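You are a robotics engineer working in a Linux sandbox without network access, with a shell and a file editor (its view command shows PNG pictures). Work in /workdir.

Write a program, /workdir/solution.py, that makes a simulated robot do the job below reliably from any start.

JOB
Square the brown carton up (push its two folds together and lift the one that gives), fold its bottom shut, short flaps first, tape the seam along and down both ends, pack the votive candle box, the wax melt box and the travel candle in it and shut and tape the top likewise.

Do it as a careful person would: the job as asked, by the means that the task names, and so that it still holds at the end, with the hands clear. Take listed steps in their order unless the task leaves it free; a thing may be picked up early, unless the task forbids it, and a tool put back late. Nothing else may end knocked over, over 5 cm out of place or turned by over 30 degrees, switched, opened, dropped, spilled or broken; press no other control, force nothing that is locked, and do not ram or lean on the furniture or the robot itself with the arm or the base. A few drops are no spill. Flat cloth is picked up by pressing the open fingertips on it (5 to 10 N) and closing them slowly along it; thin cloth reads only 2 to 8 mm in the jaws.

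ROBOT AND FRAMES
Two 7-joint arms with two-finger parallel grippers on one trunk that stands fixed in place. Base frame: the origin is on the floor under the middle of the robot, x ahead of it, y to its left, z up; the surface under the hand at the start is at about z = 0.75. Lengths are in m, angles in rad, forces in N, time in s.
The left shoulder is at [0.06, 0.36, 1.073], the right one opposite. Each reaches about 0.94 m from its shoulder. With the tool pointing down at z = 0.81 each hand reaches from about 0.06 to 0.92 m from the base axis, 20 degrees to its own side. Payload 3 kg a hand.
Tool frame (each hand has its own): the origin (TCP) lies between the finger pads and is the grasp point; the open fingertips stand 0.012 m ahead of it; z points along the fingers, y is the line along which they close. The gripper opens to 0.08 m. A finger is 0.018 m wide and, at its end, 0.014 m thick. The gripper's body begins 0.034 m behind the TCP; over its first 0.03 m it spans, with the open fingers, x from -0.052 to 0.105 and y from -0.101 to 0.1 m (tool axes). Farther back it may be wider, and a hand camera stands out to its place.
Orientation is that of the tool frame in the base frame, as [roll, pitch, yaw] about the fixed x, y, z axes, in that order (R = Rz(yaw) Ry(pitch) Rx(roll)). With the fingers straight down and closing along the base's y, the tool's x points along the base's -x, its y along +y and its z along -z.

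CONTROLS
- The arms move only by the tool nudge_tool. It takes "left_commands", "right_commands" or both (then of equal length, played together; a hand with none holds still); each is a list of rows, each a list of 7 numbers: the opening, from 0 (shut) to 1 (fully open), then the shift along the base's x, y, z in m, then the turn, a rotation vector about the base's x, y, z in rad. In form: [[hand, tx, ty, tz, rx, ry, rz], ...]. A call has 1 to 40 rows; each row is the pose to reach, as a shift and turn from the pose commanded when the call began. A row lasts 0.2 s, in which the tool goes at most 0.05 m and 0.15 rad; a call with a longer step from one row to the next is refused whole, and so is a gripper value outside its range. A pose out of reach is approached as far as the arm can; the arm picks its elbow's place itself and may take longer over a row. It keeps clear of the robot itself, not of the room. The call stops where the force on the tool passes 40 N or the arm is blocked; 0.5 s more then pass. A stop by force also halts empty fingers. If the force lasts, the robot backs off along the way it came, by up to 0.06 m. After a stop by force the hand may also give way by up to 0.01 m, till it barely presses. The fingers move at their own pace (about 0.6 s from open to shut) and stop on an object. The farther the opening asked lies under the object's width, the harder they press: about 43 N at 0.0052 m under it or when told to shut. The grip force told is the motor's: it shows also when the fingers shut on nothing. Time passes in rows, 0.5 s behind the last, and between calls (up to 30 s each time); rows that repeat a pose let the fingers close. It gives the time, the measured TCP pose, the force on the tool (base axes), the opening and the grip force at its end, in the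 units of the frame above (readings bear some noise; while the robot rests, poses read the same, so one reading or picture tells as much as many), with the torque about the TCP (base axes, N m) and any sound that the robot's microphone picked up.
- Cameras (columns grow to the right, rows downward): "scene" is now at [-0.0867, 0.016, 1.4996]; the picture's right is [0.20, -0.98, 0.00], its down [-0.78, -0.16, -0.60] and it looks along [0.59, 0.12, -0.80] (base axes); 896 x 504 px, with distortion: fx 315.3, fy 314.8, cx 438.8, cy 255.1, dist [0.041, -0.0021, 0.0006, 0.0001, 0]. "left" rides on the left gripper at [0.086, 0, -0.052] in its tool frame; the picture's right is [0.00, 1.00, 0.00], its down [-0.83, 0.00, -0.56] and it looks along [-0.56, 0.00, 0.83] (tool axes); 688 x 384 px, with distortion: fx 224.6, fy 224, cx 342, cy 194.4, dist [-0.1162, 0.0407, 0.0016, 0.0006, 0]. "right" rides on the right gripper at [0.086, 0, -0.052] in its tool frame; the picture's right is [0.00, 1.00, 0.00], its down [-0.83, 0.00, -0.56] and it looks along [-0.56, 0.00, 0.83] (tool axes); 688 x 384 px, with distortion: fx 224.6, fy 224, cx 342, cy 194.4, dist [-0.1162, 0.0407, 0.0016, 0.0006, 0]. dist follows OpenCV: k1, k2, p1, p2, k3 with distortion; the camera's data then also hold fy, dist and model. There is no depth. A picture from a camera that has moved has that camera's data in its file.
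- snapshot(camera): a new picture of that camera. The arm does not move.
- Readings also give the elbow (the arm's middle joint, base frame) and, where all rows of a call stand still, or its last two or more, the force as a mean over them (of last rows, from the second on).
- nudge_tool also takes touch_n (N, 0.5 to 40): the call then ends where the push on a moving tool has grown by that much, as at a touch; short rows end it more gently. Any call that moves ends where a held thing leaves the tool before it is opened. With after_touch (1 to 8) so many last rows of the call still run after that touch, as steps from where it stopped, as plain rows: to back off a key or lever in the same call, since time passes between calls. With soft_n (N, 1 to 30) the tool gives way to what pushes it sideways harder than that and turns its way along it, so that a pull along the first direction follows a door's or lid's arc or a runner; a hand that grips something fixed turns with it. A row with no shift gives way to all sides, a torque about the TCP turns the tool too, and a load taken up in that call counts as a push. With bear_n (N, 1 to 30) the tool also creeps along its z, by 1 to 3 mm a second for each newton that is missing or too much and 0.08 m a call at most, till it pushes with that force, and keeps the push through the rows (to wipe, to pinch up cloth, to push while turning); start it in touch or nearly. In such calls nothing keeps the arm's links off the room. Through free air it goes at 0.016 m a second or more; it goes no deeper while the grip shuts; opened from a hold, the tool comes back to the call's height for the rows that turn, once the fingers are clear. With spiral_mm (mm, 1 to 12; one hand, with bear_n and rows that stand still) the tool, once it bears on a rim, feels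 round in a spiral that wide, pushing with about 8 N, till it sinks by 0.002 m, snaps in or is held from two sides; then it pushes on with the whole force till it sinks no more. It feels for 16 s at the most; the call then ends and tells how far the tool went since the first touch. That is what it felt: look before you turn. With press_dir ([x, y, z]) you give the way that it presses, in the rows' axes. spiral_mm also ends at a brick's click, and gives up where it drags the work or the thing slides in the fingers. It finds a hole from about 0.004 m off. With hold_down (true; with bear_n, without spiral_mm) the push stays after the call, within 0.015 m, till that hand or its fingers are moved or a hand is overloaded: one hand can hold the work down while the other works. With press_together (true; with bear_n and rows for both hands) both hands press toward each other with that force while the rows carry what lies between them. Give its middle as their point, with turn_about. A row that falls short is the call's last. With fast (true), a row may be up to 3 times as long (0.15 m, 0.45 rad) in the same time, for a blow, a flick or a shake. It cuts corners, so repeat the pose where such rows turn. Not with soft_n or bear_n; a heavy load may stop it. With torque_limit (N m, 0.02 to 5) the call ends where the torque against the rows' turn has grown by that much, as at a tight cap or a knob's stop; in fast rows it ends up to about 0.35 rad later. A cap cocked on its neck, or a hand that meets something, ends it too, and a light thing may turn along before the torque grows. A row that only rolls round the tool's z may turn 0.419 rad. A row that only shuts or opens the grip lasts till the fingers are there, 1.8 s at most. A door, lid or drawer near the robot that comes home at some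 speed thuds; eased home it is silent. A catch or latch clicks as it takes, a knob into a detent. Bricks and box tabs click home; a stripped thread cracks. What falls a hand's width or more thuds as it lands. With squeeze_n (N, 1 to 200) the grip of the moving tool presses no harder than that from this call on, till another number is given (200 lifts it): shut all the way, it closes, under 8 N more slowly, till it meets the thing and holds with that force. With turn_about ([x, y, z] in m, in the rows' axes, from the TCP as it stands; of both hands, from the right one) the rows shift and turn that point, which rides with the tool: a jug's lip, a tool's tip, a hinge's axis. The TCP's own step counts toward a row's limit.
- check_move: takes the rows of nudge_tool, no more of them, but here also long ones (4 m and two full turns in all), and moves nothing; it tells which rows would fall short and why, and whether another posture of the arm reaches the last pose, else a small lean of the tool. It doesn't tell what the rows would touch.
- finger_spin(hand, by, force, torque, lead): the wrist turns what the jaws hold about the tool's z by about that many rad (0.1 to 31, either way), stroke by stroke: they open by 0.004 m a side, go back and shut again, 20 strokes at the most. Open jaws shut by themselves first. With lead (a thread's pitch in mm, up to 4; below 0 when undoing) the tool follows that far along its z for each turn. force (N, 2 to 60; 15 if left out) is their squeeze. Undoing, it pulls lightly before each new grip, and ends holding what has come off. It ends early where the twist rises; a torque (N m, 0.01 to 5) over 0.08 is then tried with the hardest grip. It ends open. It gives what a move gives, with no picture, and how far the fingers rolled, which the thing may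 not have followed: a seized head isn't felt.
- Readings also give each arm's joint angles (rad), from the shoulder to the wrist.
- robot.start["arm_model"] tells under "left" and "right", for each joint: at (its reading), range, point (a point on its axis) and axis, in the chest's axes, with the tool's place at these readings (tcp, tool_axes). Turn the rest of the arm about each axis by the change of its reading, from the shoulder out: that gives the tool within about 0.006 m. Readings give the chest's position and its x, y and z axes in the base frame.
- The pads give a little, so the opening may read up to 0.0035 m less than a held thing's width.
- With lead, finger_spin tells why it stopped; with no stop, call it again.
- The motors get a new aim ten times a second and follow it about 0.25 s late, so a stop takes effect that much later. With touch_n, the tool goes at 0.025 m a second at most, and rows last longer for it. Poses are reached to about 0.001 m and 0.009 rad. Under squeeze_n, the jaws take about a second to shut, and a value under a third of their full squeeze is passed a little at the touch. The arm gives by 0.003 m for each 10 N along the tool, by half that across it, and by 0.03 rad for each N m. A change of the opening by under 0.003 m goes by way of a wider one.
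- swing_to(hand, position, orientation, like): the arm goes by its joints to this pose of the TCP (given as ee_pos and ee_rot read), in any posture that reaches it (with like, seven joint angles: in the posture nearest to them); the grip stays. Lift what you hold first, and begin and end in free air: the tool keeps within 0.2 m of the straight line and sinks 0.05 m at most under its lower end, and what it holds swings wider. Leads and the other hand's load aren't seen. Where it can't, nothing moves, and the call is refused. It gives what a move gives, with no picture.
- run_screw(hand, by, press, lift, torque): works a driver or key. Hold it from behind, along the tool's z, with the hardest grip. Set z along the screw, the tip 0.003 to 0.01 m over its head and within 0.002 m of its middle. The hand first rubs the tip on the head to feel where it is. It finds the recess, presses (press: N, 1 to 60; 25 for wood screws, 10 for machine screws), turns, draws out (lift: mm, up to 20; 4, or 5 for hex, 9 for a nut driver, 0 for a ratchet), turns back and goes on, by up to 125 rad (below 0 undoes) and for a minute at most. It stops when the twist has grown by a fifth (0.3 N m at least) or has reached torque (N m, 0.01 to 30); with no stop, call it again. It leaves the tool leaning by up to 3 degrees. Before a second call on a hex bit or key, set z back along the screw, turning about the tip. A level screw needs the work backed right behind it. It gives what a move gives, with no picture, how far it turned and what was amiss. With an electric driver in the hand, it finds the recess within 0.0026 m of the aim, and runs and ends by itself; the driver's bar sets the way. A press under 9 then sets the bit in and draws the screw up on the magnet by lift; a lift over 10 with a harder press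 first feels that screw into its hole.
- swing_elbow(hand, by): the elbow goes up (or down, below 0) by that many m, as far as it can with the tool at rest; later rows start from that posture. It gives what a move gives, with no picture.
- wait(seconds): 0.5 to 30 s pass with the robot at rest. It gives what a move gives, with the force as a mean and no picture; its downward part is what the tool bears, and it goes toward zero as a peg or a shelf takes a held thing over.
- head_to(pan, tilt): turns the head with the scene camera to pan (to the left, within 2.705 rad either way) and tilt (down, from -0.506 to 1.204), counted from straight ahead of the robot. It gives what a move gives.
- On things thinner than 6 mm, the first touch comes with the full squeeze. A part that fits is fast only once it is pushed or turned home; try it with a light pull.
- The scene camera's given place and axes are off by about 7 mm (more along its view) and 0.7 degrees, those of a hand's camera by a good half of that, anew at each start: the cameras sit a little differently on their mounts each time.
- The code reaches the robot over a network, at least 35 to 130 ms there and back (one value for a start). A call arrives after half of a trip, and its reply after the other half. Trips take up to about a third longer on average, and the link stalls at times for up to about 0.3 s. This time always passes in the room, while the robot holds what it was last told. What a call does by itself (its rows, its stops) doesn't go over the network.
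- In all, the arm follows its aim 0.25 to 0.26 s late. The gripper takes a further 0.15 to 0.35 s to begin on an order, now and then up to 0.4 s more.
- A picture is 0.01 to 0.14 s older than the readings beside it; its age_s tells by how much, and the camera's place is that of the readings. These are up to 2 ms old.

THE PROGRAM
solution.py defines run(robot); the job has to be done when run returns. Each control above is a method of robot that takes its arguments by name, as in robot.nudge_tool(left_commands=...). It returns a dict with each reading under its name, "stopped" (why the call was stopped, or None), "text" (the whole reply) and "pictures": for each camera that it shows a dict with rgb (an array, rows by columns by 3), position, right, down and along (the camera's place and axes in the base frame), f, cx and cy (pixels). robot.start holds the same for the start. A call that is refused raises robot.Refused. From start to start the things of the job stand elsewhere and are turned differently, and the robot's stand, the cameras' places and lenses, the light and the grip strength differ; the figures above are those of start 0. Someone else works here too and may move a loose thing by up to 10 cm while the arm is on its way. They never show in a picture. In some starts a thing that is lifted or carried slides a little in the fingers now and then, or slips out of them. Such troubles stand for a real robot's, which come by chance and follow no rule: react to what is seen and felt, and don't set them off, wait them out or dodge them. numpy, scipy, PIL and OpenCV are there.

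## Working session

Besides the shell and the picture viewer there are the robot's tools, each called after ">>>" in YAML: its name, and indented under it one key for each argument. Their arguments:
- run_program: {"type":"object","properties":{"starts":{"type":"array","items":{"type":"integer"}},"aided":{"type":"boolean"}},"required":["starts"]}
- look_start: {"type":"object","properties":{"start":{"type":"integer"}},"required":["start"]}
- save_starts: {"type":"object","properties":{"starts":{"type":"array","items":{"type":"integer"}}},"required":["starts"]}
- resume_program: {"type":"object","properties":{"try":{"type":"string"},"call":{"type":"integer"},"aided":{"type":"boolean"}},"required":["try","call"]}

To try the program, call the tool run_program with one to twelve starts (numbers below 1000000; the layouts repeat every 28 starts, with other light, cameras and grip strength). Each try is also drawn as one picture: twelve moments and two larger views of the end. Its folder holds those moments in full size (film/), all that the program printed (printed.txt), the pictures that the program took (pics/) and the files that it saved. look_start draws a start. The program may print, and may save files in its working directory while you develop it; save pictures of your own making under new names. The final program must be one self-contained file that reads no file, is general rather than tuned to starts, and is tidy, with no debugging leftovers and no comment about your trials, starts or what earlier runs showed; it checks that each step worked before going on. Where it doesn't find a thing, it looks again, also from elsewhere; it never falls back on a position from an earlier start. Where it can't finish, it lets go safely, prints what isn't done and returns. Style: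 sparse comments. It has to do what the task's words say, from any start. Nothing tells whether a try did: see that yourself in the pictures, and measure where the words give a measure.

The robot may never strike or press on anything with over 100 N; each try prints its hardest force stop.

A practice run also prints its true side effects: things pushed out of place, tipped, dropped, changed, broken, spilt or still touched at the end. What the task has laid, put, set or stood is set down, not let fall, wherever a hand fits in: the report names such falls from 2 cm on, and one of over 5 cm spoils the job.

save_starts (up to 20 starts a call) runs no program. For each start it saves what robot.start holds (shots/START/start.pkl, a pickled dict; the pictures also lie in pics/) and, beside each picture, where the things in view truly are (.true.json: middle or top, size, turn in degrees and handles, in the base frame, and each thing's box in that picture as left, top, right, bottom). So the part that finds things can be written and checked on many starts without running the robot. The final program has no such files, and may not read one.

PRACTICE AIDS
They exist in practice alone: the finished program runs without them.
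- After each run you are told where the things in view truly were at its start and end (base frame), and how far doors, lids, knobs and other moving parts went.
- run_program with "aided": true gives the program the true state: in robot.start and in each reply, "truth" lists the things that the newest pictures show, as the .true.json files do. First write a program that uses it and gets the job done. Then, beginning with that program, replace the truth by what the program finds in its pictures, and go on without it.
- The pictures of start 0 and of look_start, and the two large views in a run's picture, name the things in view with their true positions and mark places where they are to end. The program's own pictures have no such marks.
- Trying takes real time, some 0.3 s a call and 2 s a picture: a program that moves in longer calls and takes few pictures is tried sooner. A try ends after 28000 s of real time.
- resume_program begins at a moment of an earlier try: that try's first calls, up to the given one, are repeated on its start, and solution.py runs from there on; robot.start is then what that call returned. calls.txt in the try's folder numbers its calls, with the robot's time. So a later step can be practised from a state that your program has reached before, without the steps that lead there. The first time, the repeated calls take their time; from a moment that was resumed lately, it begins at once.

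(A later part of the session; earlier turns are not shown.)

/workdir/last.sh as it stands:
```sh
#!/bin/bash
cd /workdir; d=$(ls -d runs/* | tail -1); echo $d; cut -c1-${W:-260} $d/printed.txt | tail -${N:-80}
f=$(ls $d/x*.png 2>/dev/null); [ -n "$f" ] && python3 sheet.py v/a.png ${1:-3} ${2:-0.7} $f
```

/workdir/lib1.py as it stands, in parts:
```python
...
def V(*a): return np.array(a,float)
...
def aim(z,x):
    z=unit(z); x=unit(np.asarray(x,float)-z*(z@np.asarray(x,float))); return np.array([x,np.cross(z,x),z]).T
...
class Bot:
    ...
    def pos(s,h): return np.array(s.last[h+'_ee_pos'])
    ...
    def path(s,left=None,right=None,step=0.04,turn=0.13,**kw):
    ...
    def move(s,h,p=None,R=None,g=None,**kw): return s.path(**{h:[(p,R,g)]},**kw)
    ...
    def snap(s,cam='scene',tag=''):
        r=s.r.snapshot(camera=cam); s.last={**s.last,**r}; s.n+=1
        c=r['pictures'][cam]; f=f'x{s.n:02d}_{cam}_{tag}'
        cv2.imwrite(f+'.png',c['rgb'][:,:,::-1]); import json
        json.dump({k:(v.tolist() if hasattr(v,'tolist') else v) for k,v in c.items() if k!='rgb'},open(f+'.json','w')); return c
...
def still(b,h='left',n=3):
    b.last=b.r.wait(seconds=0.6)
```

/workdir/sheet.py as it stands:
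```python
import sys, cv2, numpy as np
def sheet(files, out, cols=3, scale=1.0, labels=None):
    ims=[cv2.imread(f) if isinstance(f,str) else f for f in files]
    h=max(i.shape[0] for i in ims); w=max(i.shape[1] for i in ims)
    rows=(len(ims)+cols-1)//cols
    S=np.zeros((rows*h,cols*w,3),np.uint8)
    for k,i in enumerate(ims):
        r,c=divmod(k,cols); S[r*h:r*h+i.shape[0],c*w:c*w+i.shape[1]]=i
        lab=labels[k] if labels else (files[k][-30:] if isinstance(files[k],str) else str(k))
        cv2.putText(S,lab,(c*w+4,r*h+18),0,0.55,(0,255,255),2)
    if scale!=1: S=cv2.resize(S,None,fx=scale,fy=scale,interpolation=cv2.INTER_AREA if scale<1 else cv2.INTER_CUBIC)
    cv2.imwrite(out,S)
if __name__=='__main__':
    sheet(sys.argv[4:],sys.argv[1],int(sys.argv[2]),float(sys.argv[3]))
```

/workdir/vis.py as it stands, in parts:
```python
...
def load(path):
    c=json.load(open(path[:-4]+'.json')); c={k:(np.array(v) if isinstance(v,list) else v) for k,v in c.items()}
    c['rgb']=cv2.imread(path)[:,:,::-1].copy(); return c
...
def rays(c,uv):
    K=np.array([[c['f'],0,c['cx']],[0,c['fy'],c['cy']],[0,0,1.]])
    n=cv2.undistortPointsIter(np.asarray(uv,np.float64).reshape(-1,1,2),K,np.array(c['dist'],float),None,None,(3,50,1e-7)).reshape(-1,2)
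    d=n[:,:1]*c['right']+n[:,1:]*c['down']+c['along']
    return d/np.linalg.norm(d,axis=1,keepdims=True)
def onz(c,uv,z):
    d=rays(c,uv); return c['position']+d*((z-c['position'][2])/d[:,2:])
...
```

>>> run_program:
  starts: [9]
  aided: true

```text
start 9: the program ran to its end; ended at 48 s after 37 calls; force stops 1, the hardest at 41 N; side effects: none; picture: runs/007_start9/film.png
truly, at the start (base frame, m): brown carton middle [0.44, 0.16, 0.752], turned -90.0 degrees; votive candle box middle [0.43, 0.395, 0.77], turned 58.0 degrees; brown carton inside top [0.398, 0.16, 0.823], turned -90.0 degrees; wax melt box middle [0.338, 0.453, 0.764], turned 93.0 degrees; travel candle middle [0.626, 0.402, 0.77], turned 110.0 degrees; brown carton back wall middle [0.44, 0.02, 0.761], turned to 178.0 degrees (shut 90.0, open 0.0); brown carton back top flap middle [0.524, 0.02, 0.761], turned to 0.0 degrees (shut 90.0, open 0.0); brown carton front top flap middle [0.524, 0.16, 0.752], turned to 0.0 degrees (shut 90.0, open 0.0); brown carton left wall middle [0.44, 0.19, 0.758], turned to 2.0 degrees (shut 90.0, open 0.0); brown carton left top flap middle [0.52, 0.19, 0.758], turned to 0.0 degrees (shut 90.0, open 0.0); brown carton back bottom flap middle [0.356, 0.02, 0.761], turned to 0.0 degrees (shut 90.0, open 0.0); brown carton front bottom flap middle [0.356, 0.16, 0.752], turned to 0.0 degrees (shut 90.0, open 0.0); brown carton left bottom flap middle [0.36, 0.19, 0.758], turned to 0.0 degrees (shut 90.0, open 0.0); carton leaflet middle [0.769, 0.09, 0.883], turned -90.0 degrees; red tape gun middle [0.459, -0.213, 0.779], turned 5.0 degrees
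truly, at the end (base frame, m): votive candle box middle [0.43, 0.395, 0.77], turned 58.0 degrees; brown carton inside top [0.399, 0.173, 0.824], turned -89.0 degrees; wax melt box middle [0.338, 0.453, 0.764], turned 93.0 degrees; brown carton left wall middle [0.44, 0.204, 0.758], turned to 2.0 degrees (shut 90.0, open 0.0); brown carton left top flap middle [0.52, 0.204, 0.758], turned to 0.1 degrees (shut 90.0, open 0.0); brown carton left bottom flap middle [0.36, 0.203, 0.758], turned to 0.1 degrees (shut 90.0, open 0.0); red tape gun middle [0.459, -0.213, 0.779], turned 5.0 degrees; brown carton front top flap middle [0.525, 0.174, 0.752], turned to -0.0 degrees (shut 90.0, open 0.0); brown carton front bottom flap middle [0.357, 0.173, 0.752], turned to -0.0 degrees (shut 90.0, open 0.0); brown carton back wall middle [0.442, 0.034, 0.761], turned to 178.0 degrees (shut 90.0, open 0.0); brown carton back bottom flap middle [0.358, 0.033, 0.76], turned to 0.2 degrees (shut 90.0, open 0.0); brown carton back top flap middle [0.526, 0.035, 0.76], turned to 0.2 degrees (shut 90.0, open 0.0); advent candle middle [0.45, -0.465, 0.808], turned 90.0 degrees; advent candle middle [0.395, -0.465, 0.808], turned 90.0 degrees; advent candle middle [0.505, -0.465, 0.808], turned 90.0 degrees; candle block middle [0.45, -0.465, 0.765], turned -90.0 degrees
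truly, parts that move: brown carton back wall turns from 90 (shut) to 0 (open) degrees: 178 at the start, 178 to 178 on the way, 178 at the end; brown carton back top flap turns from 90 (shut) to 0 (open) degrees: 0 at the start, 0 to 0.2 on the way, 0.2 at the end; brown carton front top flap turns from 90 (shut) to 0 (open) degrees: 0 at the start, 0 to 0 on the way, -0 at the end; brown carton left wall turns from 90 (shut) to 0 (open) degrees: 2 at the start, 2 to 2 on the way, 2 at the end; brown carton left top flap turns from 90 (shut) to 0 (open) degrees: 0 at the start, 0 to 0.1 on the way, 0.1 at the end; brown carton back bottom flap turns from 90 (shut) to 0 (open) degrees: 0 at the start, 0 to 0.2 on the way, 0.2 at the end; brown carton front bottom flap turns from 90 (shut) to 0 (open) degrees: 0 at the start, 0 to 0 on the way, -0 at the end; brown carton left bottom flap turns from 90 (shut) to 0 (open) degrees: 0 at the start, 0 to 0.1 on the way, 0.1 at the end
  STOP left in row 1 (left hand): the arm was blocked (forearm on something out 0.167 1.61 [0.3887 0.4043 1.0349] [-0.2  0.1  0.2]
  TEXT ['the left forearm leant on something, up to 56 N']
down FL [-0.7  0.6 -0.8] FR [-0.8  0.3 -0.4] Kbf:0 Ktf:0 Kw:178 fbf:0 ftf:0 lbf:0 ltf:0 lw:2
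  STOP right in row 9 (right hand): the force on the tool changed by as much as  0.028 0.0 [ 0.4399 -0.0856  0.7632] [-0.3 -0.2  0. ]
touch FL [0.9 0.4 0.1] FR [-0.3 -0.2  0. ] Kbf:0 Ktf:0 Kw:178 fbf:0 ftf:0 lbf:0 ltf:0 lw:2
in [ 0.44   -0.0856  0.7633] [0.4401 0.2721 0.7647] FL [-0.7  0.7  0.1] FR [ 0.1 -0.8 -1. ] Kbf:0 Ktf:0 Kw:178 fbf:0 ftf:0 lbf:0 ltf:0 lw:2
in [ 0.4393 -0.0846  0.7633] [0.44   0.2727 0.7645] FL [-0.5  2.7  0. ] FR [ 0.4 -3.1  0.3] Kbf:0 Ktf:0 Kw:178 fbf:0 ftf:0 lbf:0 ltf:0 lw:2
in [ 0.4398 -0.0843  0.7633] [0.44   0.273  0.7645] FL [0.7 3.  0.7] FR [ 0.  -3.6  0.8] Kbf:0 Ktf:0 Kw:178 fbf:0 ftf:0 lbf:0 ltf:0 lw:2
in [ 0.4396 -0.0834  0.7631] [0.4401 0.2738 0.7647] FL [0.  5.  0.2] FR [ 1.  -5.6  0.9] Kbf:0 Ktf:0 Kw:178 fbf:0 ftf:0 lbf:0 ltf:0 lw:2
in [ 0.44   -0.0833  0.7631] [0.44   0.2739 0.7647] FL [0.2 5.2 0. ] FR [-0.5 -5.5  0.8] Kbf:0 Ktf:0 Kw:178 fbf:0 ftf:0 lbf:0 ltf:0 lw:2
in [ 0.4401 -0.0828  0.7631] [0.4401 0.2743 0.7647] FL [ 0.   7.5 -0.2] FR [-0.2 -6.7  0.7] Kbf:0 Ktf:0 Kw:178 fbf:0 ftf:0 lbf:0 ltf:0 lw:2
arc 2 FL [-0.1  5.9  0.1] FR [ 0.8 -7.   0.8] Kbf:0 Ktf:0 Kw:178 fbf:0 ftf:0 lbf:0 ltf:0 lw:2
arc 5 FL [0.1 7.7 0.7] FR [-0.8 -7.7 -0.2] Kbf:0 Ktf:0 Kw:178 fbf:0 ftf:0 lbf:0 ltf:0 lw:2
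arc 10 FL [0.3 9.5 0.6] FR [ 0.4 -9.1  0.2] Kbf:0 Ktf:0 Kw:178 fbf:0 ftf:0 lbf:0 ltf:0 lw:2
arc 20 FL [ 0.1 12.3  0.7] FR [ -0.9 -12.1   0.5] Kbf:0 Ktf:0 Kw:178 fbf:0 ftf:0 lbf:0 ltf:0 lw:2
arc 30 FL [ 0.  22.3 -0.1] FR [ -0.3 -24.    3.6] Kbf:0 Ktf:0 Kw:178 fbf:0 ftf:0 lbf:0 ltf:0 lw:2
  STOP right in row 10 (right hand): the force on the tool passed its limit at 4 0.024 0.02 [ 0.4425 -0.0604  0.8536] [1.1 0.2 0.1]
arc 45 FL [-1.   0.   0.5] FR [-0.5  0.3 -0.4] Kbf:0 Ktf:0 Kw:178 fbf:-0 ftf:-0 lbf:0 ltf:0 lw:2
released FL [0.3 0.  0.7] FR [1.2 0.7 0.2] Kbf:0 Ktf:0 Kw:178 fbf:-0 ftf:-0 lbf:0 ltf:0 lw:2
```

```bash
N=1 /workdir/last.sh 2 1
```

```text
runs/007_start9
released FL [0.3 0.  0.7] FR [1.2 0.7 0.2] Kbf:0 Ktf:0 Kw:178 fbf:-0 ftf:-0 lbf:0 ltf:0 lw:2
```

View /workdir/v/a.png

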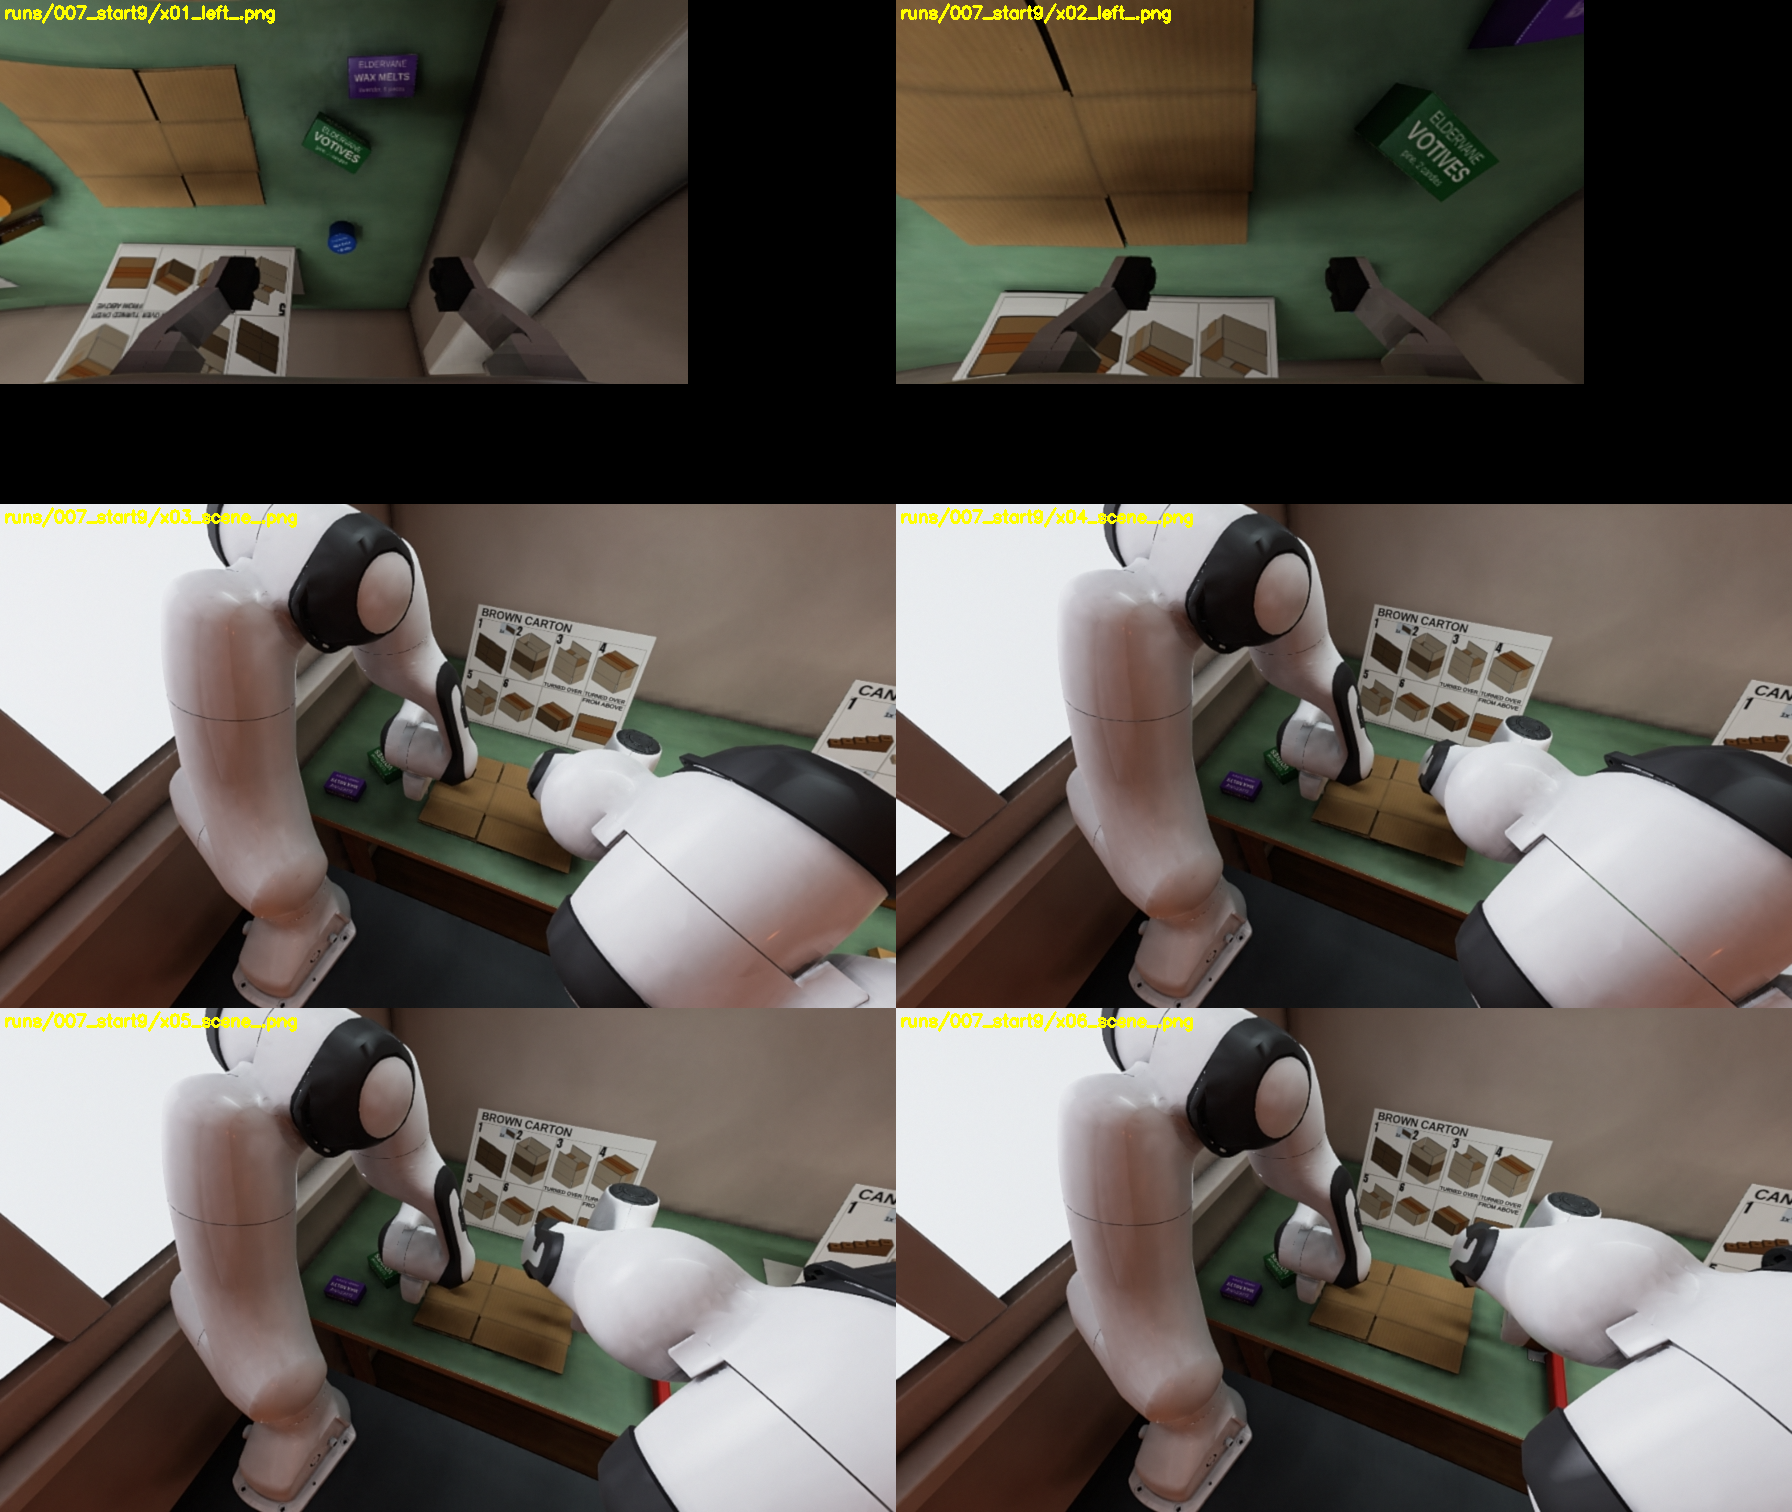

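```bash
cd /workdir; sed -n 5,14p runs/007_start9/calls.txt | tr '\n' ';'; sed -i 's/f":{t\[.now.\]:.0f}"/f":{t['"'"'now'"'"']:.1f}"/' lib1.py; grep -n "now" lib1.py
cat >> lib1.py <<'E'
def ang(b,*names):
    T=b.T(); return ' '.join(f"{n}:{T['brown carton '+n]['now']}" for n in names if 'brown carton '+n in T)
E
cat lib1.py > solution.py; cat >> solution.py <<'E'
def run(robot):
    b=Bot(robot); b.g['left']=b.g['right']=0.7
    b.snap('scene')
    b.move('right',b.p['right']+[0,0.008,0],step=0.002); still(b)
    def s(t): print(t,b.pos('right')[1:],b.pos('left')[1:],b.F('right'),ang(b,'left wall'))
    for F in (15,25,33):
        for i in range(8):
            if -b.F('right')[1]>F-1.5: break
            b.move('right',b.p['right']+[0,min(0.004,(F+b.F('right')[1])*0.0005),0],step=0.002); still(b)
        s(f'F{F}')
        for dz in (0.001,0.001,0.002,0.003,-0.007):
            b.move('right',b.p['right']+[0,0,dz],step=0.002); still(b); s(f' dz{dz}')
    b.snap('right');b.snap('left')
E
```

```text
5 9.5 s nudge_tool;6 11.7 s nudge_tool;7 11.8 s snapshot;8 12.9 s nudge_tool;9 15.2 s nudge_tool;10 16.0 s nudge_tool;11 17.2 s wait;12 18.0 s nudge_tool;13 19.2 s wait;14 20.0 s nudge_tool;73:            elif 'now' in t: o.append(''.join(w[0] if i or w!='back' else 'K' for i,w in enumerate(n.split()[2:]))+f":{t['now']:.1f}")
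```

>>> resume_program:
  try: "007_start9"
  call: 9
  aided: true

```text
start 9: the program ran to its end; ended at 65 s after 49 calls; force stops 0; side effects: pa carton is still touched; pa carton right is still touched; pa carton back is still touched; pa carton left is still touched; picture: runs/008_start9/film.png
truly, at the start (base frame, m): brown carton middle [0.44, 0.16, 0.752], turned -90.0 degrees; votive candle box middle [0.43, 0.395, 0.77], turned 58.0 degrees; brown carton inside top [0.398, 0.16, 0.823], turned -90.0 degrees; wax melt box middle [0.338, 0.453, 0.764], turned 93.0 degrees; travel candle middle [0.626, 0.402, 0.77], turned 110.0 degrees; brown carton back wall middle [0.44, 0.02, 0.761], turned to 178.0 degrees (shut 90.0, open 0.0); brown carton back top flap middle [0.524, 0.02, 0.761], turned to 0.0 degrees (shut 90.0, open 0.0); brown carton front top flap middle [0.524, 0.16, 0.752], turned to 0.0 degrees (shut 90.0, open 0.0); brown carton left wall middle [0.44, 0.19, 0.758], turned to 2.0 degrees (shut 90.0, open 0.0); brown carton left top flap middle [0.52, 0.19, 0.758], turned to 0.0 degrees (shut 90.0, open 0.0); brown carton back bottom flap middle [0.356, 0.02, 0.761], turned to 0.0 degrees (shut 90.0, open 0.0); brown carton front bottom flap middle [0.356, 0.16, 0.752], turned to 0.0 degrees (shut 90.0, open 0.0); brown carton left bottom flap middle [0.36, 0.19, 0.758], turned to 0.0 degrees (shut 90.0, open 0.0); carton leaflet middle [0.769, 0.09, 0.883], turned -90.0 degrees; red tape gun middle [0.459, -0.213, 0.779], turned 5.0 degrees
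truly, at the end (base frame, m): votive candle box middle [0.43, 0.395, 0.77], turned 58.0 degrees; brown carton inside top [0.398, 0.173, 0.823], turned -90.0 degrees; wax melt box middle [0.338, 0.453, 0.764], turned 93.0 degrees; travel candle middle [0.626, 0.402, 0.77], turned 110.0 degrees; brown carton left wall middle [0.44, 0.203, 0.758], turned to 2.0 degrees (shut 90.0, open 0.0); brown carton back wall middle [0.441, 0.033, 0.761], turned to 178.0 degrees (shut 90.0, open 0.0); brown carton left bottom flap middle [0.36, 0.203, 0.758], turned to 0.0 degrees (shut 90.0, open 0.0); brown carton left top flap middle [0.52, 0.204, 0.758], turned to 0.0 degrees (shut 90.0, open 0.0); brown carton back bottom flap middle [0.357, 0.033, 0.76], turned to 0.0 degrees (shut 90.0, open 0.0); brown carton front bottom flap middle [0.356, 0.173, 0.752], turned to 0.1 degrees (shut 90.0, open 0.0); brown carton back top flap middle [0.525, 0.034, 0.761], turned to 0.0 degrees (shut 90.0, open 0.0); brown carton front top flap middle [0.524, 0.174, 0.752], turned to 0.0 degrees (shut 90.0, open 0.0); red tape gun middle [0.459, -0.213, 0.779], turned 5.0 degrees; carton leaflet middle [0.769, 0.09, 0.883], turned -90.0 degrees
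truly, parts that move: brown carton back wall turns from 90 (shut) to 0 (open) degrees: 178 at the start, 175.4 to 178 on the way, 178 at the end; brown carton back top flap turns from 90 (shut) to 0 (open) degrees: 0 at the start, 0 to 0 on the way, 0 at the end; brown carton front top flap turns from 90 (shut) to 0 (open) degrees: 0 at the start, 0 to 0 on the way, 0 at the end; brown carton left wall turns from 90 (shut) to 0 (open) degrees: 2 at the start, 2 to 4.6 on the way, 2 at the end; brown carton left top flap turns from 90 (shut) to 0 (open) degrees: 0 at the start, 0 to 0 on the way, 0 at the end; brown carton back bottom flap turns from 90 (shut) to 0 (open) degrees: 0 at the start, 0 to 0 on the way, 0 at the end; brown carton front bottom flap turns from 90 (shut) to 0 (open) degrees: 0 at the start, 0 to 0.1 on the way, 0.1 at the end; brown carton left bottom flap turns from 90 (shut) to 0 (open) degrees: 0 at the start, 0 to 0 on the way, 0 at the end
F15 [-0.0811  0.7633] [0.2762 0.7642] [  0.2 -15.2   0.9] left wall:2.0
 dz0.001 [-0.0809  0.7636] [0.2762 0.7641] [  0.7 -14.6  -0.8] left wall:2.0
 dz0.001 [-0.0809  0.7641] [0.2761 0.7641] [ -0.1 -13.1  -0.5] left wall:2.0
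 dz0.002 [-0.081   0.7663] [0.2761 0.7641] [ -0.6 -14.7  -0.9] left wall:2.0
 dz0.003 [-0.0813  0.7695] [0.2757 0.7641] [ -0.4 -12.3  -0.4] left wall:2.0
 dz-0.007 [-0.0809  0.763 ] [0.2762 0.7641] [  0.4 -13.4   0.5] left wall:2.0
F25 [-0.0778  0.7631] [0.2791 0.764 ] [ -0.9 -24.3   1.3] left wall:2.0
 dz0.001 [-0.0779  0.7635] [0.2792 0.764 ] [  0.2 -25.1  -0.1] left wall:2.1
 dz0.001 [-0.0779  0.7637] [0.2792 0.764 ] [  0.3 -24.1   0.1] left wall:2.2
 dz0.002 [-0.0778  0.7664] [0.2791 0.764 ] [  0.3 -24.1   0.4] left wall:3.3
 dz0.003 [-0.0775  0.7695] [0.2793 0.764 ] [ -0.6 -24.1  -0.2] left wall:4.6
 dz-0.007 [-0.0778  0.7632] [0.2794 0.764 ] [  0.5 -24.5   1.9] left wall:2.0
  STOP right  0.012 0.01 [ 0.4417 -0.0764  0.7632] [ -0.7 -28.4   1.8]
F33 [-0.0755  0.7631] [0.2814 0.7641] [ -0.8 -31.9  -0.1] left wall:2.0
 dz0.001 [-0.0755  0.7642] [0.2814 0.7641] [ -0.3 -30.7   1. ] left wall:2.4
 dz0.001 [-0.0755  0.7643] [0.2814 0.7641] [  0.  -31.3   1.1] left wall:2.4
 dz0.002 [-0.0752  0.767 ] [0.2815 0.7641] [ -0.3 -31.1   1.3] left wall:3.6
 dz0.003 [-0.0753  0.7696] [0.2814 0.7641] [  0.  -28.8   0.7] left wall:4.6
 dz-0.007 [-0.0754  0.7631] [0.2814 0.7641] [ -0.5 -30.6   2.8] left wall:2.0
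```

```bash
cd /workdir; python3 - <<'E'
from vis import *; from sheet import sheet
a=load('runs/003_start9/pics/021_scene.png'); b=load('runs/007_start9/x01_left_.png'); c=load('shots/3/pics/000_scene.png'); d=load('shots/0/pics/000_scene.png')
def crop(c,x0,y0,w,h,s):
    im=cv2.resize(cv2.convertScaleAbs(c['rgb'][y0:y0+h,x0:x0+w,::-1],alpha=1.5),None,fx=s,fy=s,interpolation=cv2.INTER_CUBIC)
    for x in range(x0+(-x0)%50,x0+w,50): cv2.putText(im,str(x),(int((x-x0)*s),im.shape[0]-5),0,0.4,(0,255,255)); cv2.line(im,(int((x-x0)*s),im.shape[0]-12),(int((x-x0)*s),im.shape[0]),(0,255,255))
    for y in range(y0+(-y0)%50,y0+h,50): cv2.putText(im,str(y),(8,int((y-y0)*s)),0,0.4,(0,255,255)); cv2.line(im,(0,int((y-y0)*s)),(8,int((y-y0)*s)),(0,255,255))
    return im
sheet([crop(d,0,50,400,350,2),crop(b,288,20,400,350,2),crop(c,50,50,400,350,2),crop(load('shots/13/pics/000_scene.png'),100,30,400,350,2)],'v/a.png',2)
E
```

```text
(no output)
```

View /workdir/v/a.png

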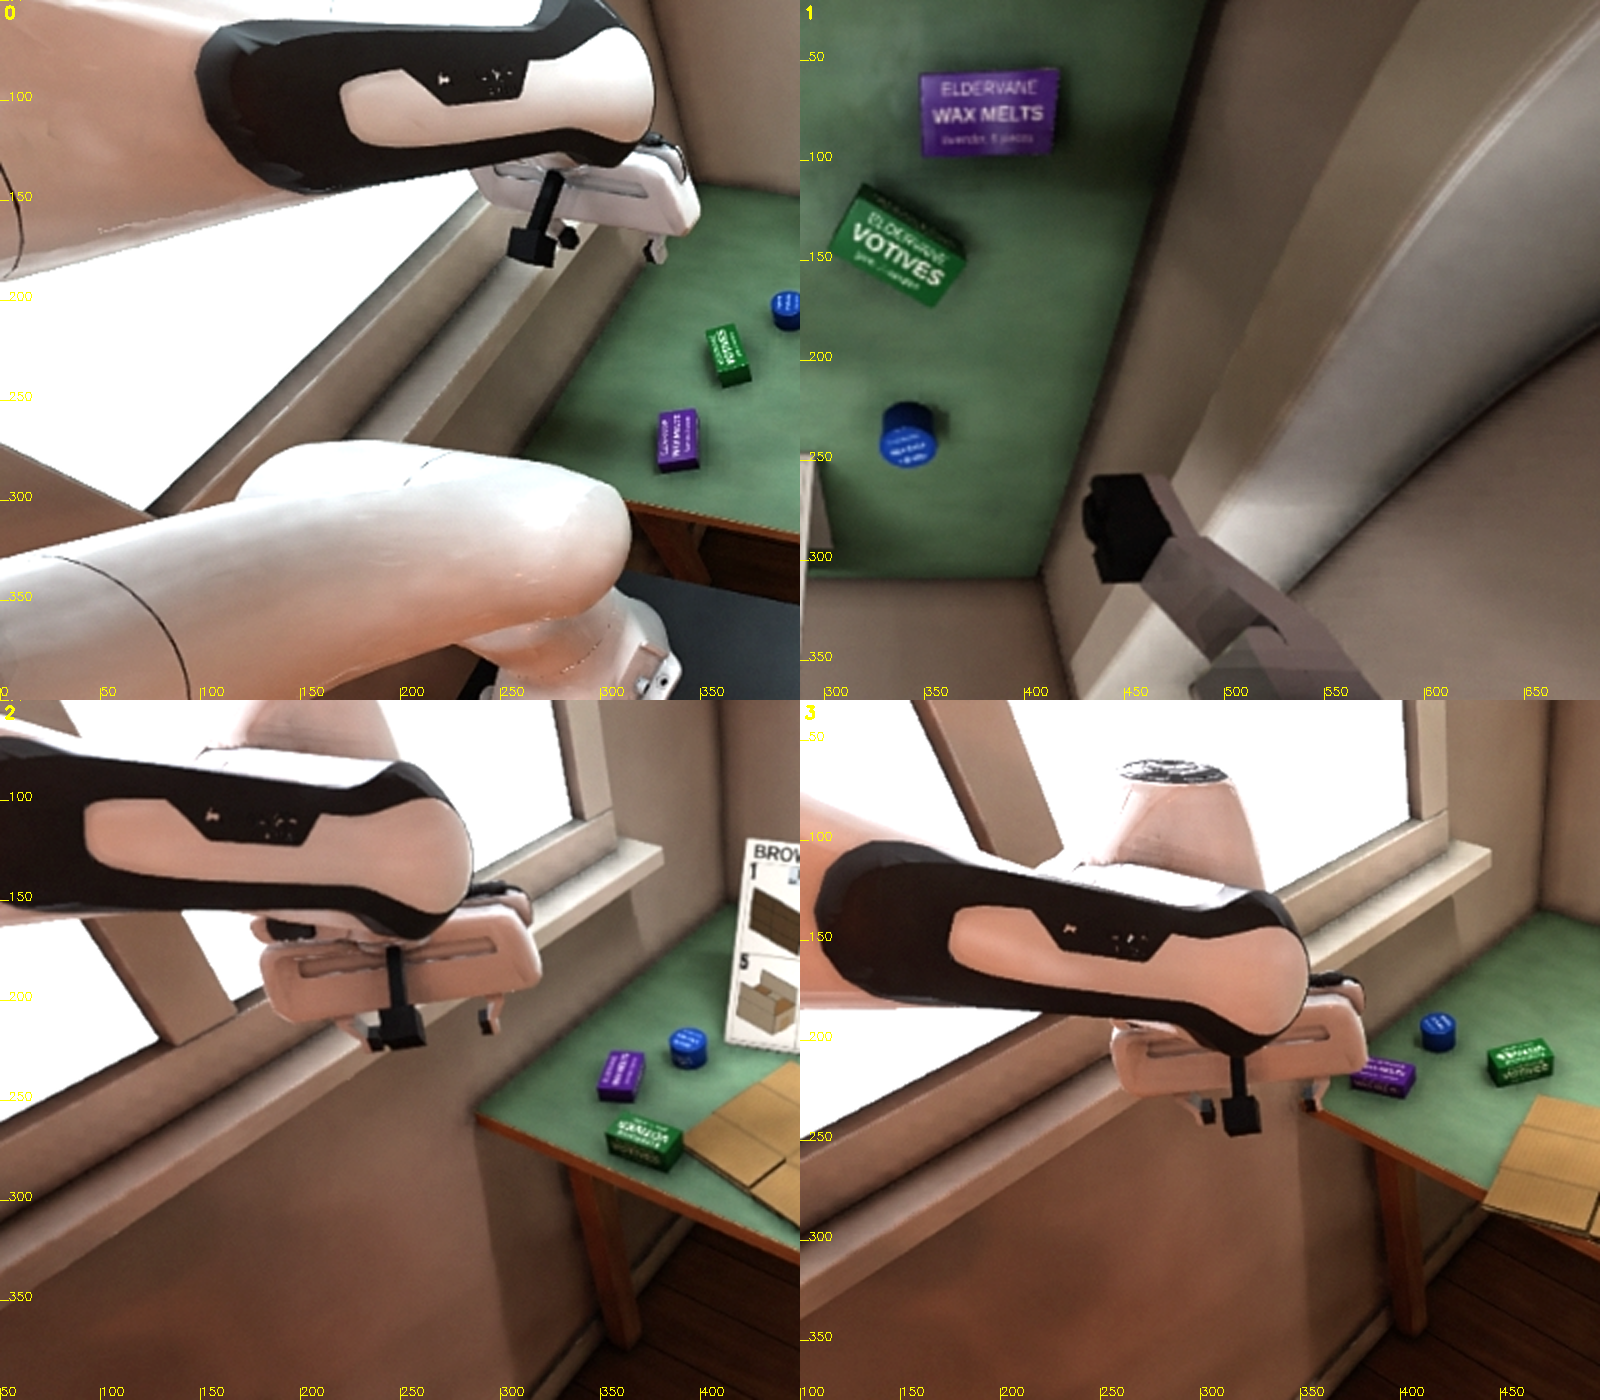

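```bash
cd /workdir; python3 - <<'E'
from vis import *
np.set_printoptions(precision=3,suppress=True)
b=load('runs/007_start9/x01_left_.png'); d=load('shots/0/pics/000_scene.png')
wb=onz(b,[(490,20),(408,308),(450,150)],0.75); wd=onz(d,[(263,275),(312,190)],0.75); print(wb,wd)
yb=wb[:,1].mean(); yd=wd[:,1].mean()
for n,pb,pd in [('front low',[(595,20),(478,250)],[(223,272),(298,165)]),('front up',[(682,25),(495,280)],[(203,270),(285,175)]),('back',[(688,185),(535,310)],[(172,270),(250,180)])]:
    rb=rays(b,pb)[:,1:]; rd=rays(d,pd)[:,1:]
    rb=(rb/np.linalg.norm(rb,axis=1)[:,None]); rd=rd/np.linalg.norm(rd,axis=1)[:,None]
    ob=b['position'][1:]-[yb,0]; od=d['position'][1:]-[yd,0]
    t=np.linalg.solve(np.array([rb.mean(0),-rd.mean(0)]).T,od-ob); print(n,ob+t[0]*rb.mean(0))
c=load('shots/13/pics/000_scene.png')
print('13 corner',onz(c,[(358,236),(470,137),(500,308)],0.75))
for z in (0.88,0.9,0.92,0.94): print(z,onz(c,[(445,104),(430,100)],z))
E
cat >> lib1.py <<'E'
def q(b): print('   qL',np.round(b.last['left_joint angles'],2),np.round(b.last['left_elbow'],2),'qR',np.round(b.last['right_joint angles'],2),np.round(b.last['right_elbow'],2))
E
cat lib1.py > solution.py; cat >> solution.py <<'E'
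def run(robot):
    b=Bot(robot); b.g['left']=b.g['right']=0.7
    q(b)
    b.snap('scene')
    sh=V(0,-0.025,0)
    b.path(left=[(b.p['left']+sh,)],right=[(b.p['right']+sh,)],step=0.005)
    p0=b.p['right'].copy(); l0=b.p['left'].copy()
    b.move('right',b.p['right']+[0,0.015,0],step=0.002); still(b)
    def s(t): print(t,b.pos('right')[1:],b.pos('left')[1:],b.F('right'),b.F('left'),ang(b,'left wall'),b.T().get('brown carton',{}).get('centre'))
    s('push')
    for a in (3,6,10,15,20,30,45,60,75,90):
        pre=np.interp(a,[0,6,15,30],[0.015,0.014,0.006,0.002])
        t=np.interp(a,[15,45],[0,42])*D
        RL=aim([0,-np.sin(t),-np.cos(t)],[0,-1,0])
        edge=l0+[0,-0.009,-0.012]+V(0,0,np.interp(a,[15,45],[0,0.014]))
        pl=edge-RL@[0.009,0,0.012]
        b.path(left=[(pl,RL)],right=[(p0+[0,pre+0.14*(1-np.cos(a*D))-0.004*np.sin(a*D),0.14*np.sin(a*D)-0.01*a/90],)],step=0.004,turn=0.05); still(b)
        s(f'arc {a}')
        if a in(30,90): b.snap('scene'); q(b)
    b.move('right',b.p['right']+[0,-0.03,0],step=0.005); still(b); s('back')
    b.move('right',b.p['right']+[0,-0.04,0],step=0.005); still(b); s('back')
    b.move('right',b.p['right']+[0,-0.04,0],step=0.005); still(b); s('back')
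    b.snap('scene')
    b.last=robot.wait(seconds=10); s('10s')
E
```

```text
[[0.265 0.59  0.75 ]
 [0.932 0.6   0.75 ]
 [0.442 0.582 0.75 ]] [[0.297 0.599 0.75 ]
 [0.655 0.621 0.75 ]]
front low [ 2.681 -1.981]
front up [-0.17   1.072]
back [-0.049  1.011]
13 corner [[ 0.825  0.04   0.75 ]
 [ 1.343 -0.431  0.75 ]
 [ 0.488 -0.283  0.75 ]]
0.88 [[ 1.37  -0.333  0.88 ]
 [ 1.416 -0.284  0.88 ]]
0.9 [[ 1.324 -0.323  0.9  ]
 [ 1.369 -0.276  0.9  ]]
0.92 [[ 1.278 -0.313  0.92 ]
 [ 1.322 -0.267  0.92 ]]
0.94 [[ 1.232 -0.303  0.94 ]
 [ 1.275 -0.259  0.94 ]]
```

>>> resume_program:
  try: "007_start9"
  call: 9
  aided: true

```text
start 9: the program ran to its end; ended at 73 s after 34 calls; force stops 0; side effects: none; picture: runs/009_start9/film.png
truly, at the start (base frame, m): brown carton middle [0.44, 0.16, 0.752], turned -90.0 degrees; votive candle box middle [0.43, 0.395, 0.77], turned 58.0 degrees; brown carton inside top [0.398, 0.16, 0.823], turned -90.0 degrees; wax melt box middle [0.338, 0.453, 0.764], turned 93.0 degrees; travel candle middle [0.626, 0.402, 0.77], turned 110.0 degrees; brown carton back wall middle [0.44, 0.02, 0.761], turned to 178.0 degrees (shut 90.0, open 0.0); brown carton back top flap middle [0.524, 0.02, 0.761], turned to 0.0 degrees (shut 90.0, open 0.0); brown carton front top flap middle [0.524, 0.16, 0.752], turned to 0.0 degrees (shut 90.0, open 0.0); brown carton left wall middle [0.44, 0.19, 0.758], turned to 2.0 degrees (shut 90.0, open 0.0); brown carton left top flap middle [0.52, 0.19, 0.758], turned to 0.0 degrees (shut 90.0, open 0.0); brown carton back bottom flap middle [0.356, 0.02, 0.761], turned to 0.0 degrees (shut 90.0, open 0.0); brown carton front bottom flap middle [0.356, 0.16, 0.752], turned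 to 0.0 degrees (shut 90.0, open 0.0); brown carton left bottom flap middle [0.36, 0.19, 0.758], turned to 0.0 degrees (shut 90.0, open 0.0); carton leaflet middle [0.769, 0.09, 0.883], turned -90.0 degrees; red tape gun middle [0.459, -0.213, 0.779], turned 5.0 degrees
truly, at the end (base frame, m): votive candle box middle [0.43, 0.395, 0.77], turned 58.0 degrees; brown carton inside top [0.4, 0.146, 0.824], turned -90.0 degrees; wax melt box middle [0.338, 0.453, 0.764], turned 93.0 degrees; travel candle middle [0.626, 0.402, 0.77], turned 110.0 degrees; brown carton left wall middle [0.443, 0.176, 0.758], turned to 2.0 degrees (shut 90.0, open 0.0); brown carton left bottom flap middle [0.363, 0.177, 0.758], turned to 0.1 degrees (shut 90.0, open 0.0); brown carton left top flap middle [0.523, 0.176, 0.758], turned to 0.1 degrees (shut 90.0, open 0.0); brown carton front bottom flap middle [0.359, 0.147, 0.752], turned to -0.0 degrees (shut 90.0, open 0.0); brown carton front top flap middle [0.526, 0.146, 0.752], turned to -0.0 degrees (shut 90.0, open 0.0); red tape gun middle [0.459, -0.213, 0.779], turned 5.0 degrees; brown carton back wall middle [0.442, 0.006, 0.761], turned to 178.0 degrees (shut 90.0, open 0.0); brown carton back bottom flap middle [0.358, 0.007, 0.76], turned to 0.2 degrees (shut 90.0, open 0.0); brown carton back top flap middle [0.526, 0.006, 0.76], turned to 0.2 degrees (shut 90.0, open 0.0); carton leaflet middle [0.769, 0.09, 0.883], turned -90.0 degrees; advent candle middle [0.45, -0.465, 0.808], turned 90.0 degrees; advent candle middle [0.395, -0.465, 0.808], turned 90.0 degrees
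truly, parts that move: brown carton back wall turns from 90 (shut) to 0 (open) degrees: 178 at the start, 178 to 178 on the way, 178 at the end; brown carton back top flap turns from 90 (shut) to 0 (open) degrees: 0 at the start, 0 to 0.2 on the way, 0.2 at the end; brown carton front top flap turns from 90 (shut) to 0 (open) degrees: 0 at the start, 0 to 0 on the way, -0 at the end; brown carton left wall turns from 90 (shut) to 0 (open) degrees: 2 at the start, 2 to 2 on the way, 2 at the end; brown carton left top flap turns from 90 (shut) to 0 (open) degrees: 0 at the start, 0 to 0.1 on the way, 0.1 at the end; brown carton back bottom flap turns from 90 (shut) to 0 (open) degrees: 0 at the start, 0 to 0.2 on the way, 0.2 at the end; brown carton front bottom flap turns from 90 (shut) to 0 (open) degrees: 0 at the start, 0 to 0 on the way, -0 at the end; brown carton left bottom flap turns from 90 (shut) to 0 (open) degrees: 0 at the start, 0 to 0.1 on the way, 0.1 at the end
0.1 16.1 -2.9] left wall:2.0 None
   qL [-0.51  0.44  0.72  2.67  0.78  0.1   0.96] [0.25 0.4  1.33] qR [ 1.92  0.73 -1.2   2.43  1.1   0.77  1.43] [ 0.05 -0.12  1.29]
  STOP left in row 8 (left hand): the arm was blocked (forearm on something out 0.011 0.15 [0.4417 0.263  0.7693] [ 0.4  0.6 -0.1]
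  STOP right in row 8 (left hand): the arm was blocked (forearm on something out 0.021 0.02 [ 0.4409 -0.0896  0.8481] [ 0.8 -0.1  1.1]
  TEXT ['the left forearm leant on something, up to 78 N']
arc 45 [-0.0898  0.8481] [0.263  0.7694] [ 0.3 -0.7  1.1] [-1.   1.2 -0.2] left wall:2.0 None
  STOP left in row 7 (left hand): the arm was blocked (forearm on something out 0.006 0.1 [0.4418 0.2569 0.7712] [ 0.5 -1.1 -0.7]
  STOP right in row 7 (left hand): the arm was blocked (forearm on something out 0.036 0.0 [ 0.44   -0.0731  0.8583] [-0.1  0.   0. ]
  TEXT ['the left forearm leant on something, up to 42 N']
arc 60 [-0.0731  0.8583] [0.257  0.7711] [ 0.5  0.1 -0.3] [-1.   0.7  0.1] left wall:2.0 None
  STOP left in row 14 (left hand): the arm was blocked (forearm on something ou 0.003 0.04 [0.441  0.251  0.7715] [ 0.4 -0.4  0.1]
  STOP right in row 14 (left hand): the arm was blocked (forearm on something ou 0.023 0.0 [ 0.4395 -0.0299  0.8794] [0.1 1.1 0.2]
  TEXT ['the left forearm leant on something, up to 43 N']
arc 75 [-0.0298  0.8794] [0.2511 0.7714] [-1.   1.  -0.2] [ 0.6  0.1 -0.4] left wall:2.0 None
  STOP left in row 12 (left hand): the arm was blocked (forearm on something ou 0.002 0.01 [0.4392 0.2508 0.7705] [-0.1  0.   0.2]
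  STOP right in row 12 (left hand): the arm was blocked (forearm on something ou 0.02 0.0 [0.4394 0.0076 0.8884] [0.3 0.7 0.1]
  TEXT ['the left forearm leant on something, up to 16 N']
arc 90 [0.0077 0.8885] [0.2508 0.7705] [ 0.2  0.  -0.2] [ 0.5 -0.3  0. ] left wall:2.0 None
   qL [-0.82  0.56  0.86  2.6   1.05  0.35  0.51] [0.25 0.47 1.31] qR [ 2.02  0.76 -1.28  2.22  0.94  0.93  1.73] [ 0.03 -0.12  1.29]
  TEXT ['the left forearm leant on something, up to 13 N']
back [-0.0218  0.8882] [0.2508 0.7705] [-0.4  0.2 -1.1] [-0.5  0.2  0.1] left wall:2.0 None
  TEXT ['the left forearm leant on something, up to 11 N']
back [-0.0623  0.8882] [0.2508 0.7705] [0.3 1.  0.1] [-0.8 -0.9 -1. ] left wall:2.0 None
  TEXT ['the left forearm leant on something, up to 10 N']
back [-0.1025  0.8883] [0.2508 0.7705] [-0.5  0.1  0.4] [0.6 1.2 0.1] left wall:2.0 None
10s [-0.1025  0.8883] [0.2508 0.7705] [-0.5 -0.7  0.3] [ 0.5 -0.3 -0.6] left wall:2.0 None
```

```bash
N=0 /workdir/last.sh 2 0.8
```

```text
runs/009_start9
```

View /workdir/v/a.png

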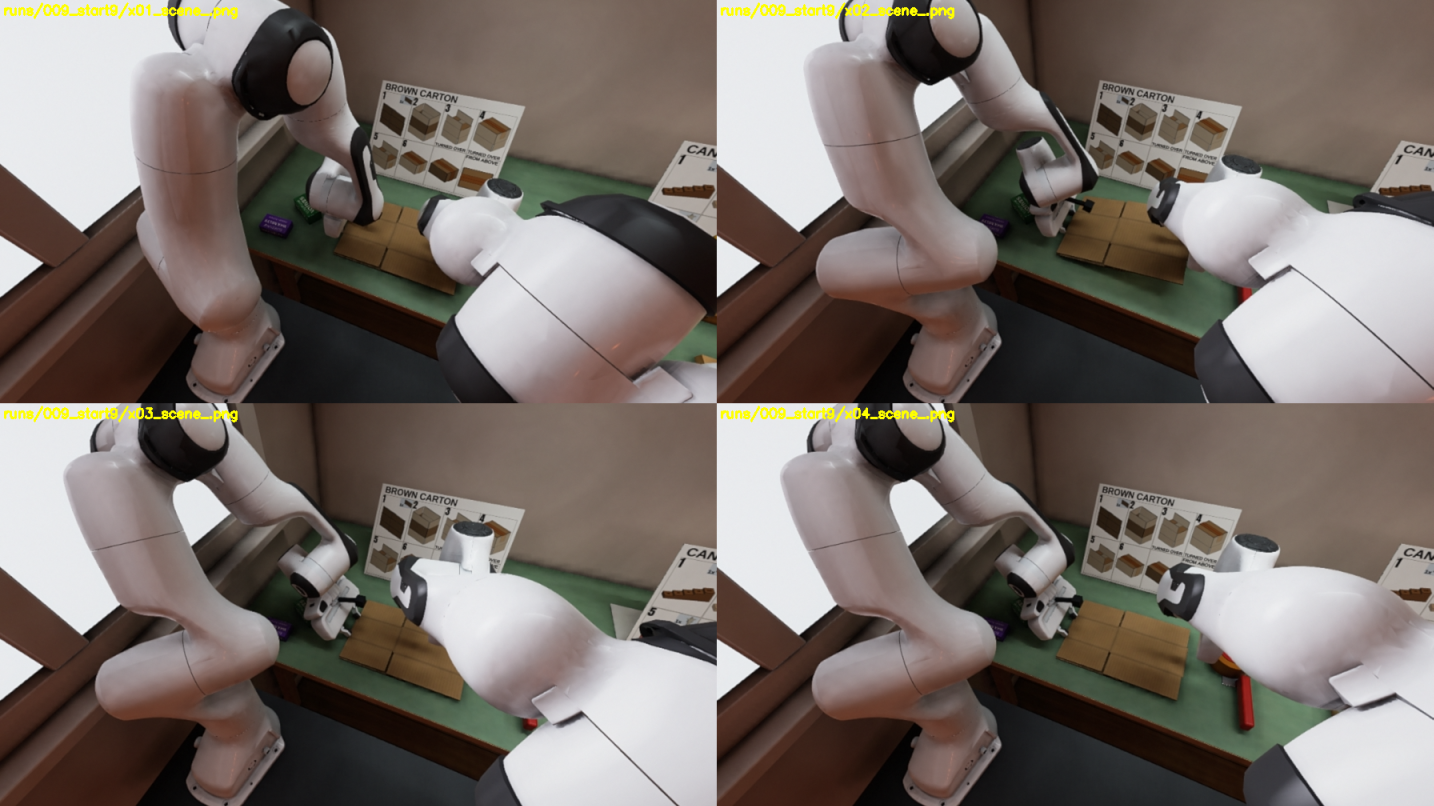

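```bash
cd /workdir; head -9 runs/009_start9/printed.txt | cut -c1-170; python3 - <<'E'
from vis import *
np.set_printoptions(precision=3,suppress=True)
c=load('shots/13/pics/000_scene.png')
# wall plane through table corner
p=onz(c,[(358,236),(470,137)],0.75); u=(p[1]-p[0]); u/=np.linalg.norm(u); n=np.array([u[1],-u[0],0])
print(u,n)
def onplane(uv,off):
    d=rays(c,[uv])[0]; t=((p[0]+n*off-c['position'])@n)/(d@n); P=c['position']+t*d; return np.array([(P-p[0])@u,off,P[2]])
print('sill wall corner',onplane((430,100),0))
for off in(0.06,0.08,0.1,0.12): print(onplane((445,104),off),onplane((445,112),off))
for off in(0.02,0.04,0.06): print('frame',onplane((404,90),off),onplane((423,86),off),onplane((232,103),off),onplane((216,110),off))
E
```

```text
   qL [ 0.4   0.34 -0.1   2.7   0.31  0.11  1.57] [0.23 0.29 1.34] qR [ 1.77  0.86 -0.99  2.34  1.3   0.72  1.34] [ 0.07 -0.08  1.24]
push [-0.1046  0.7638] [0.2525 0.7641] [ -1.2 -18.6   2.7] [-0.1 17.5  2.9] left wall:2.0 None
arc 3 [-0.1043  0.7696] [0.2527 0.7641] [  0.3 -18.5   0.2] [ 1.  17.8  2.6] left wall:2.0 None
arc 6 [-0.1043  0.777 ] [0.2525 0.7641] [ -0.6 -15.9  -0.8] [-0.1 17.7  2.8] left wall:2.0 None
arc 10 [-0.1047  0.7858] [0.2515 0.7639] [ -0.7 -14.1   0.7] [-0.5 13.8  1.1] left wall:2.0 None
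arc 15 [-0.1049  0.7971] [0.2504 0.7641] [  0.  -11.1   1.1] [ 0.  10.6  1.6] left wall:2.0 None
arc 20 [-0.1033  0.8084] [0.252  0.7635] [ -0.6 -11.3   1.3] [ 0.9 11.9 -2.4] left wall:2.0 None
arc 30 [-0.0983  0.8304] [0.2559 0.7669] [  0.8 -15.7   2.8] [-0.1 16.1 -2.9] left wall:2.0 None
   qL [-0.51  0.44  0.72  2.67  0.78  0.1   0.96] [0.25 0.4  1.33] qR [ 1.92  0.73 -1.2   2.43  1.1   0.77  1.43] [ 0.05 -0.12  1.29]
[ 0.739 -0.673  0.   ] [-0.673 -0.739  0.   ]
sill wall corner [0.405 0.    1.004]
[0.394 0.06  1.009] [0.394 0.06  0.984]
[0.359 0.08  1.026] [0.36  0.08  1.002]
[0.325 0.1   1.043] [0.325 0.1   1.02 ]
[0.29 0.12 1.06] [0.29  0.12  1.037]
frame [0.244 0.02  1.092] [0.337 0.02  1.072] [-0.242  0.02   1.232] [-0.272  0.02   1.231]
frame [0.216 0.04  1.105] [0.306 0.04  1.086] [-0.254  0.04   1.241] [-0.284  0.04   1.24 ]
frame [0.189 0.06  1.119] [0.276 0.06  1.1  ] [-0.266  0.06   1.25 ] [-0.295  0.06   1.249]
```

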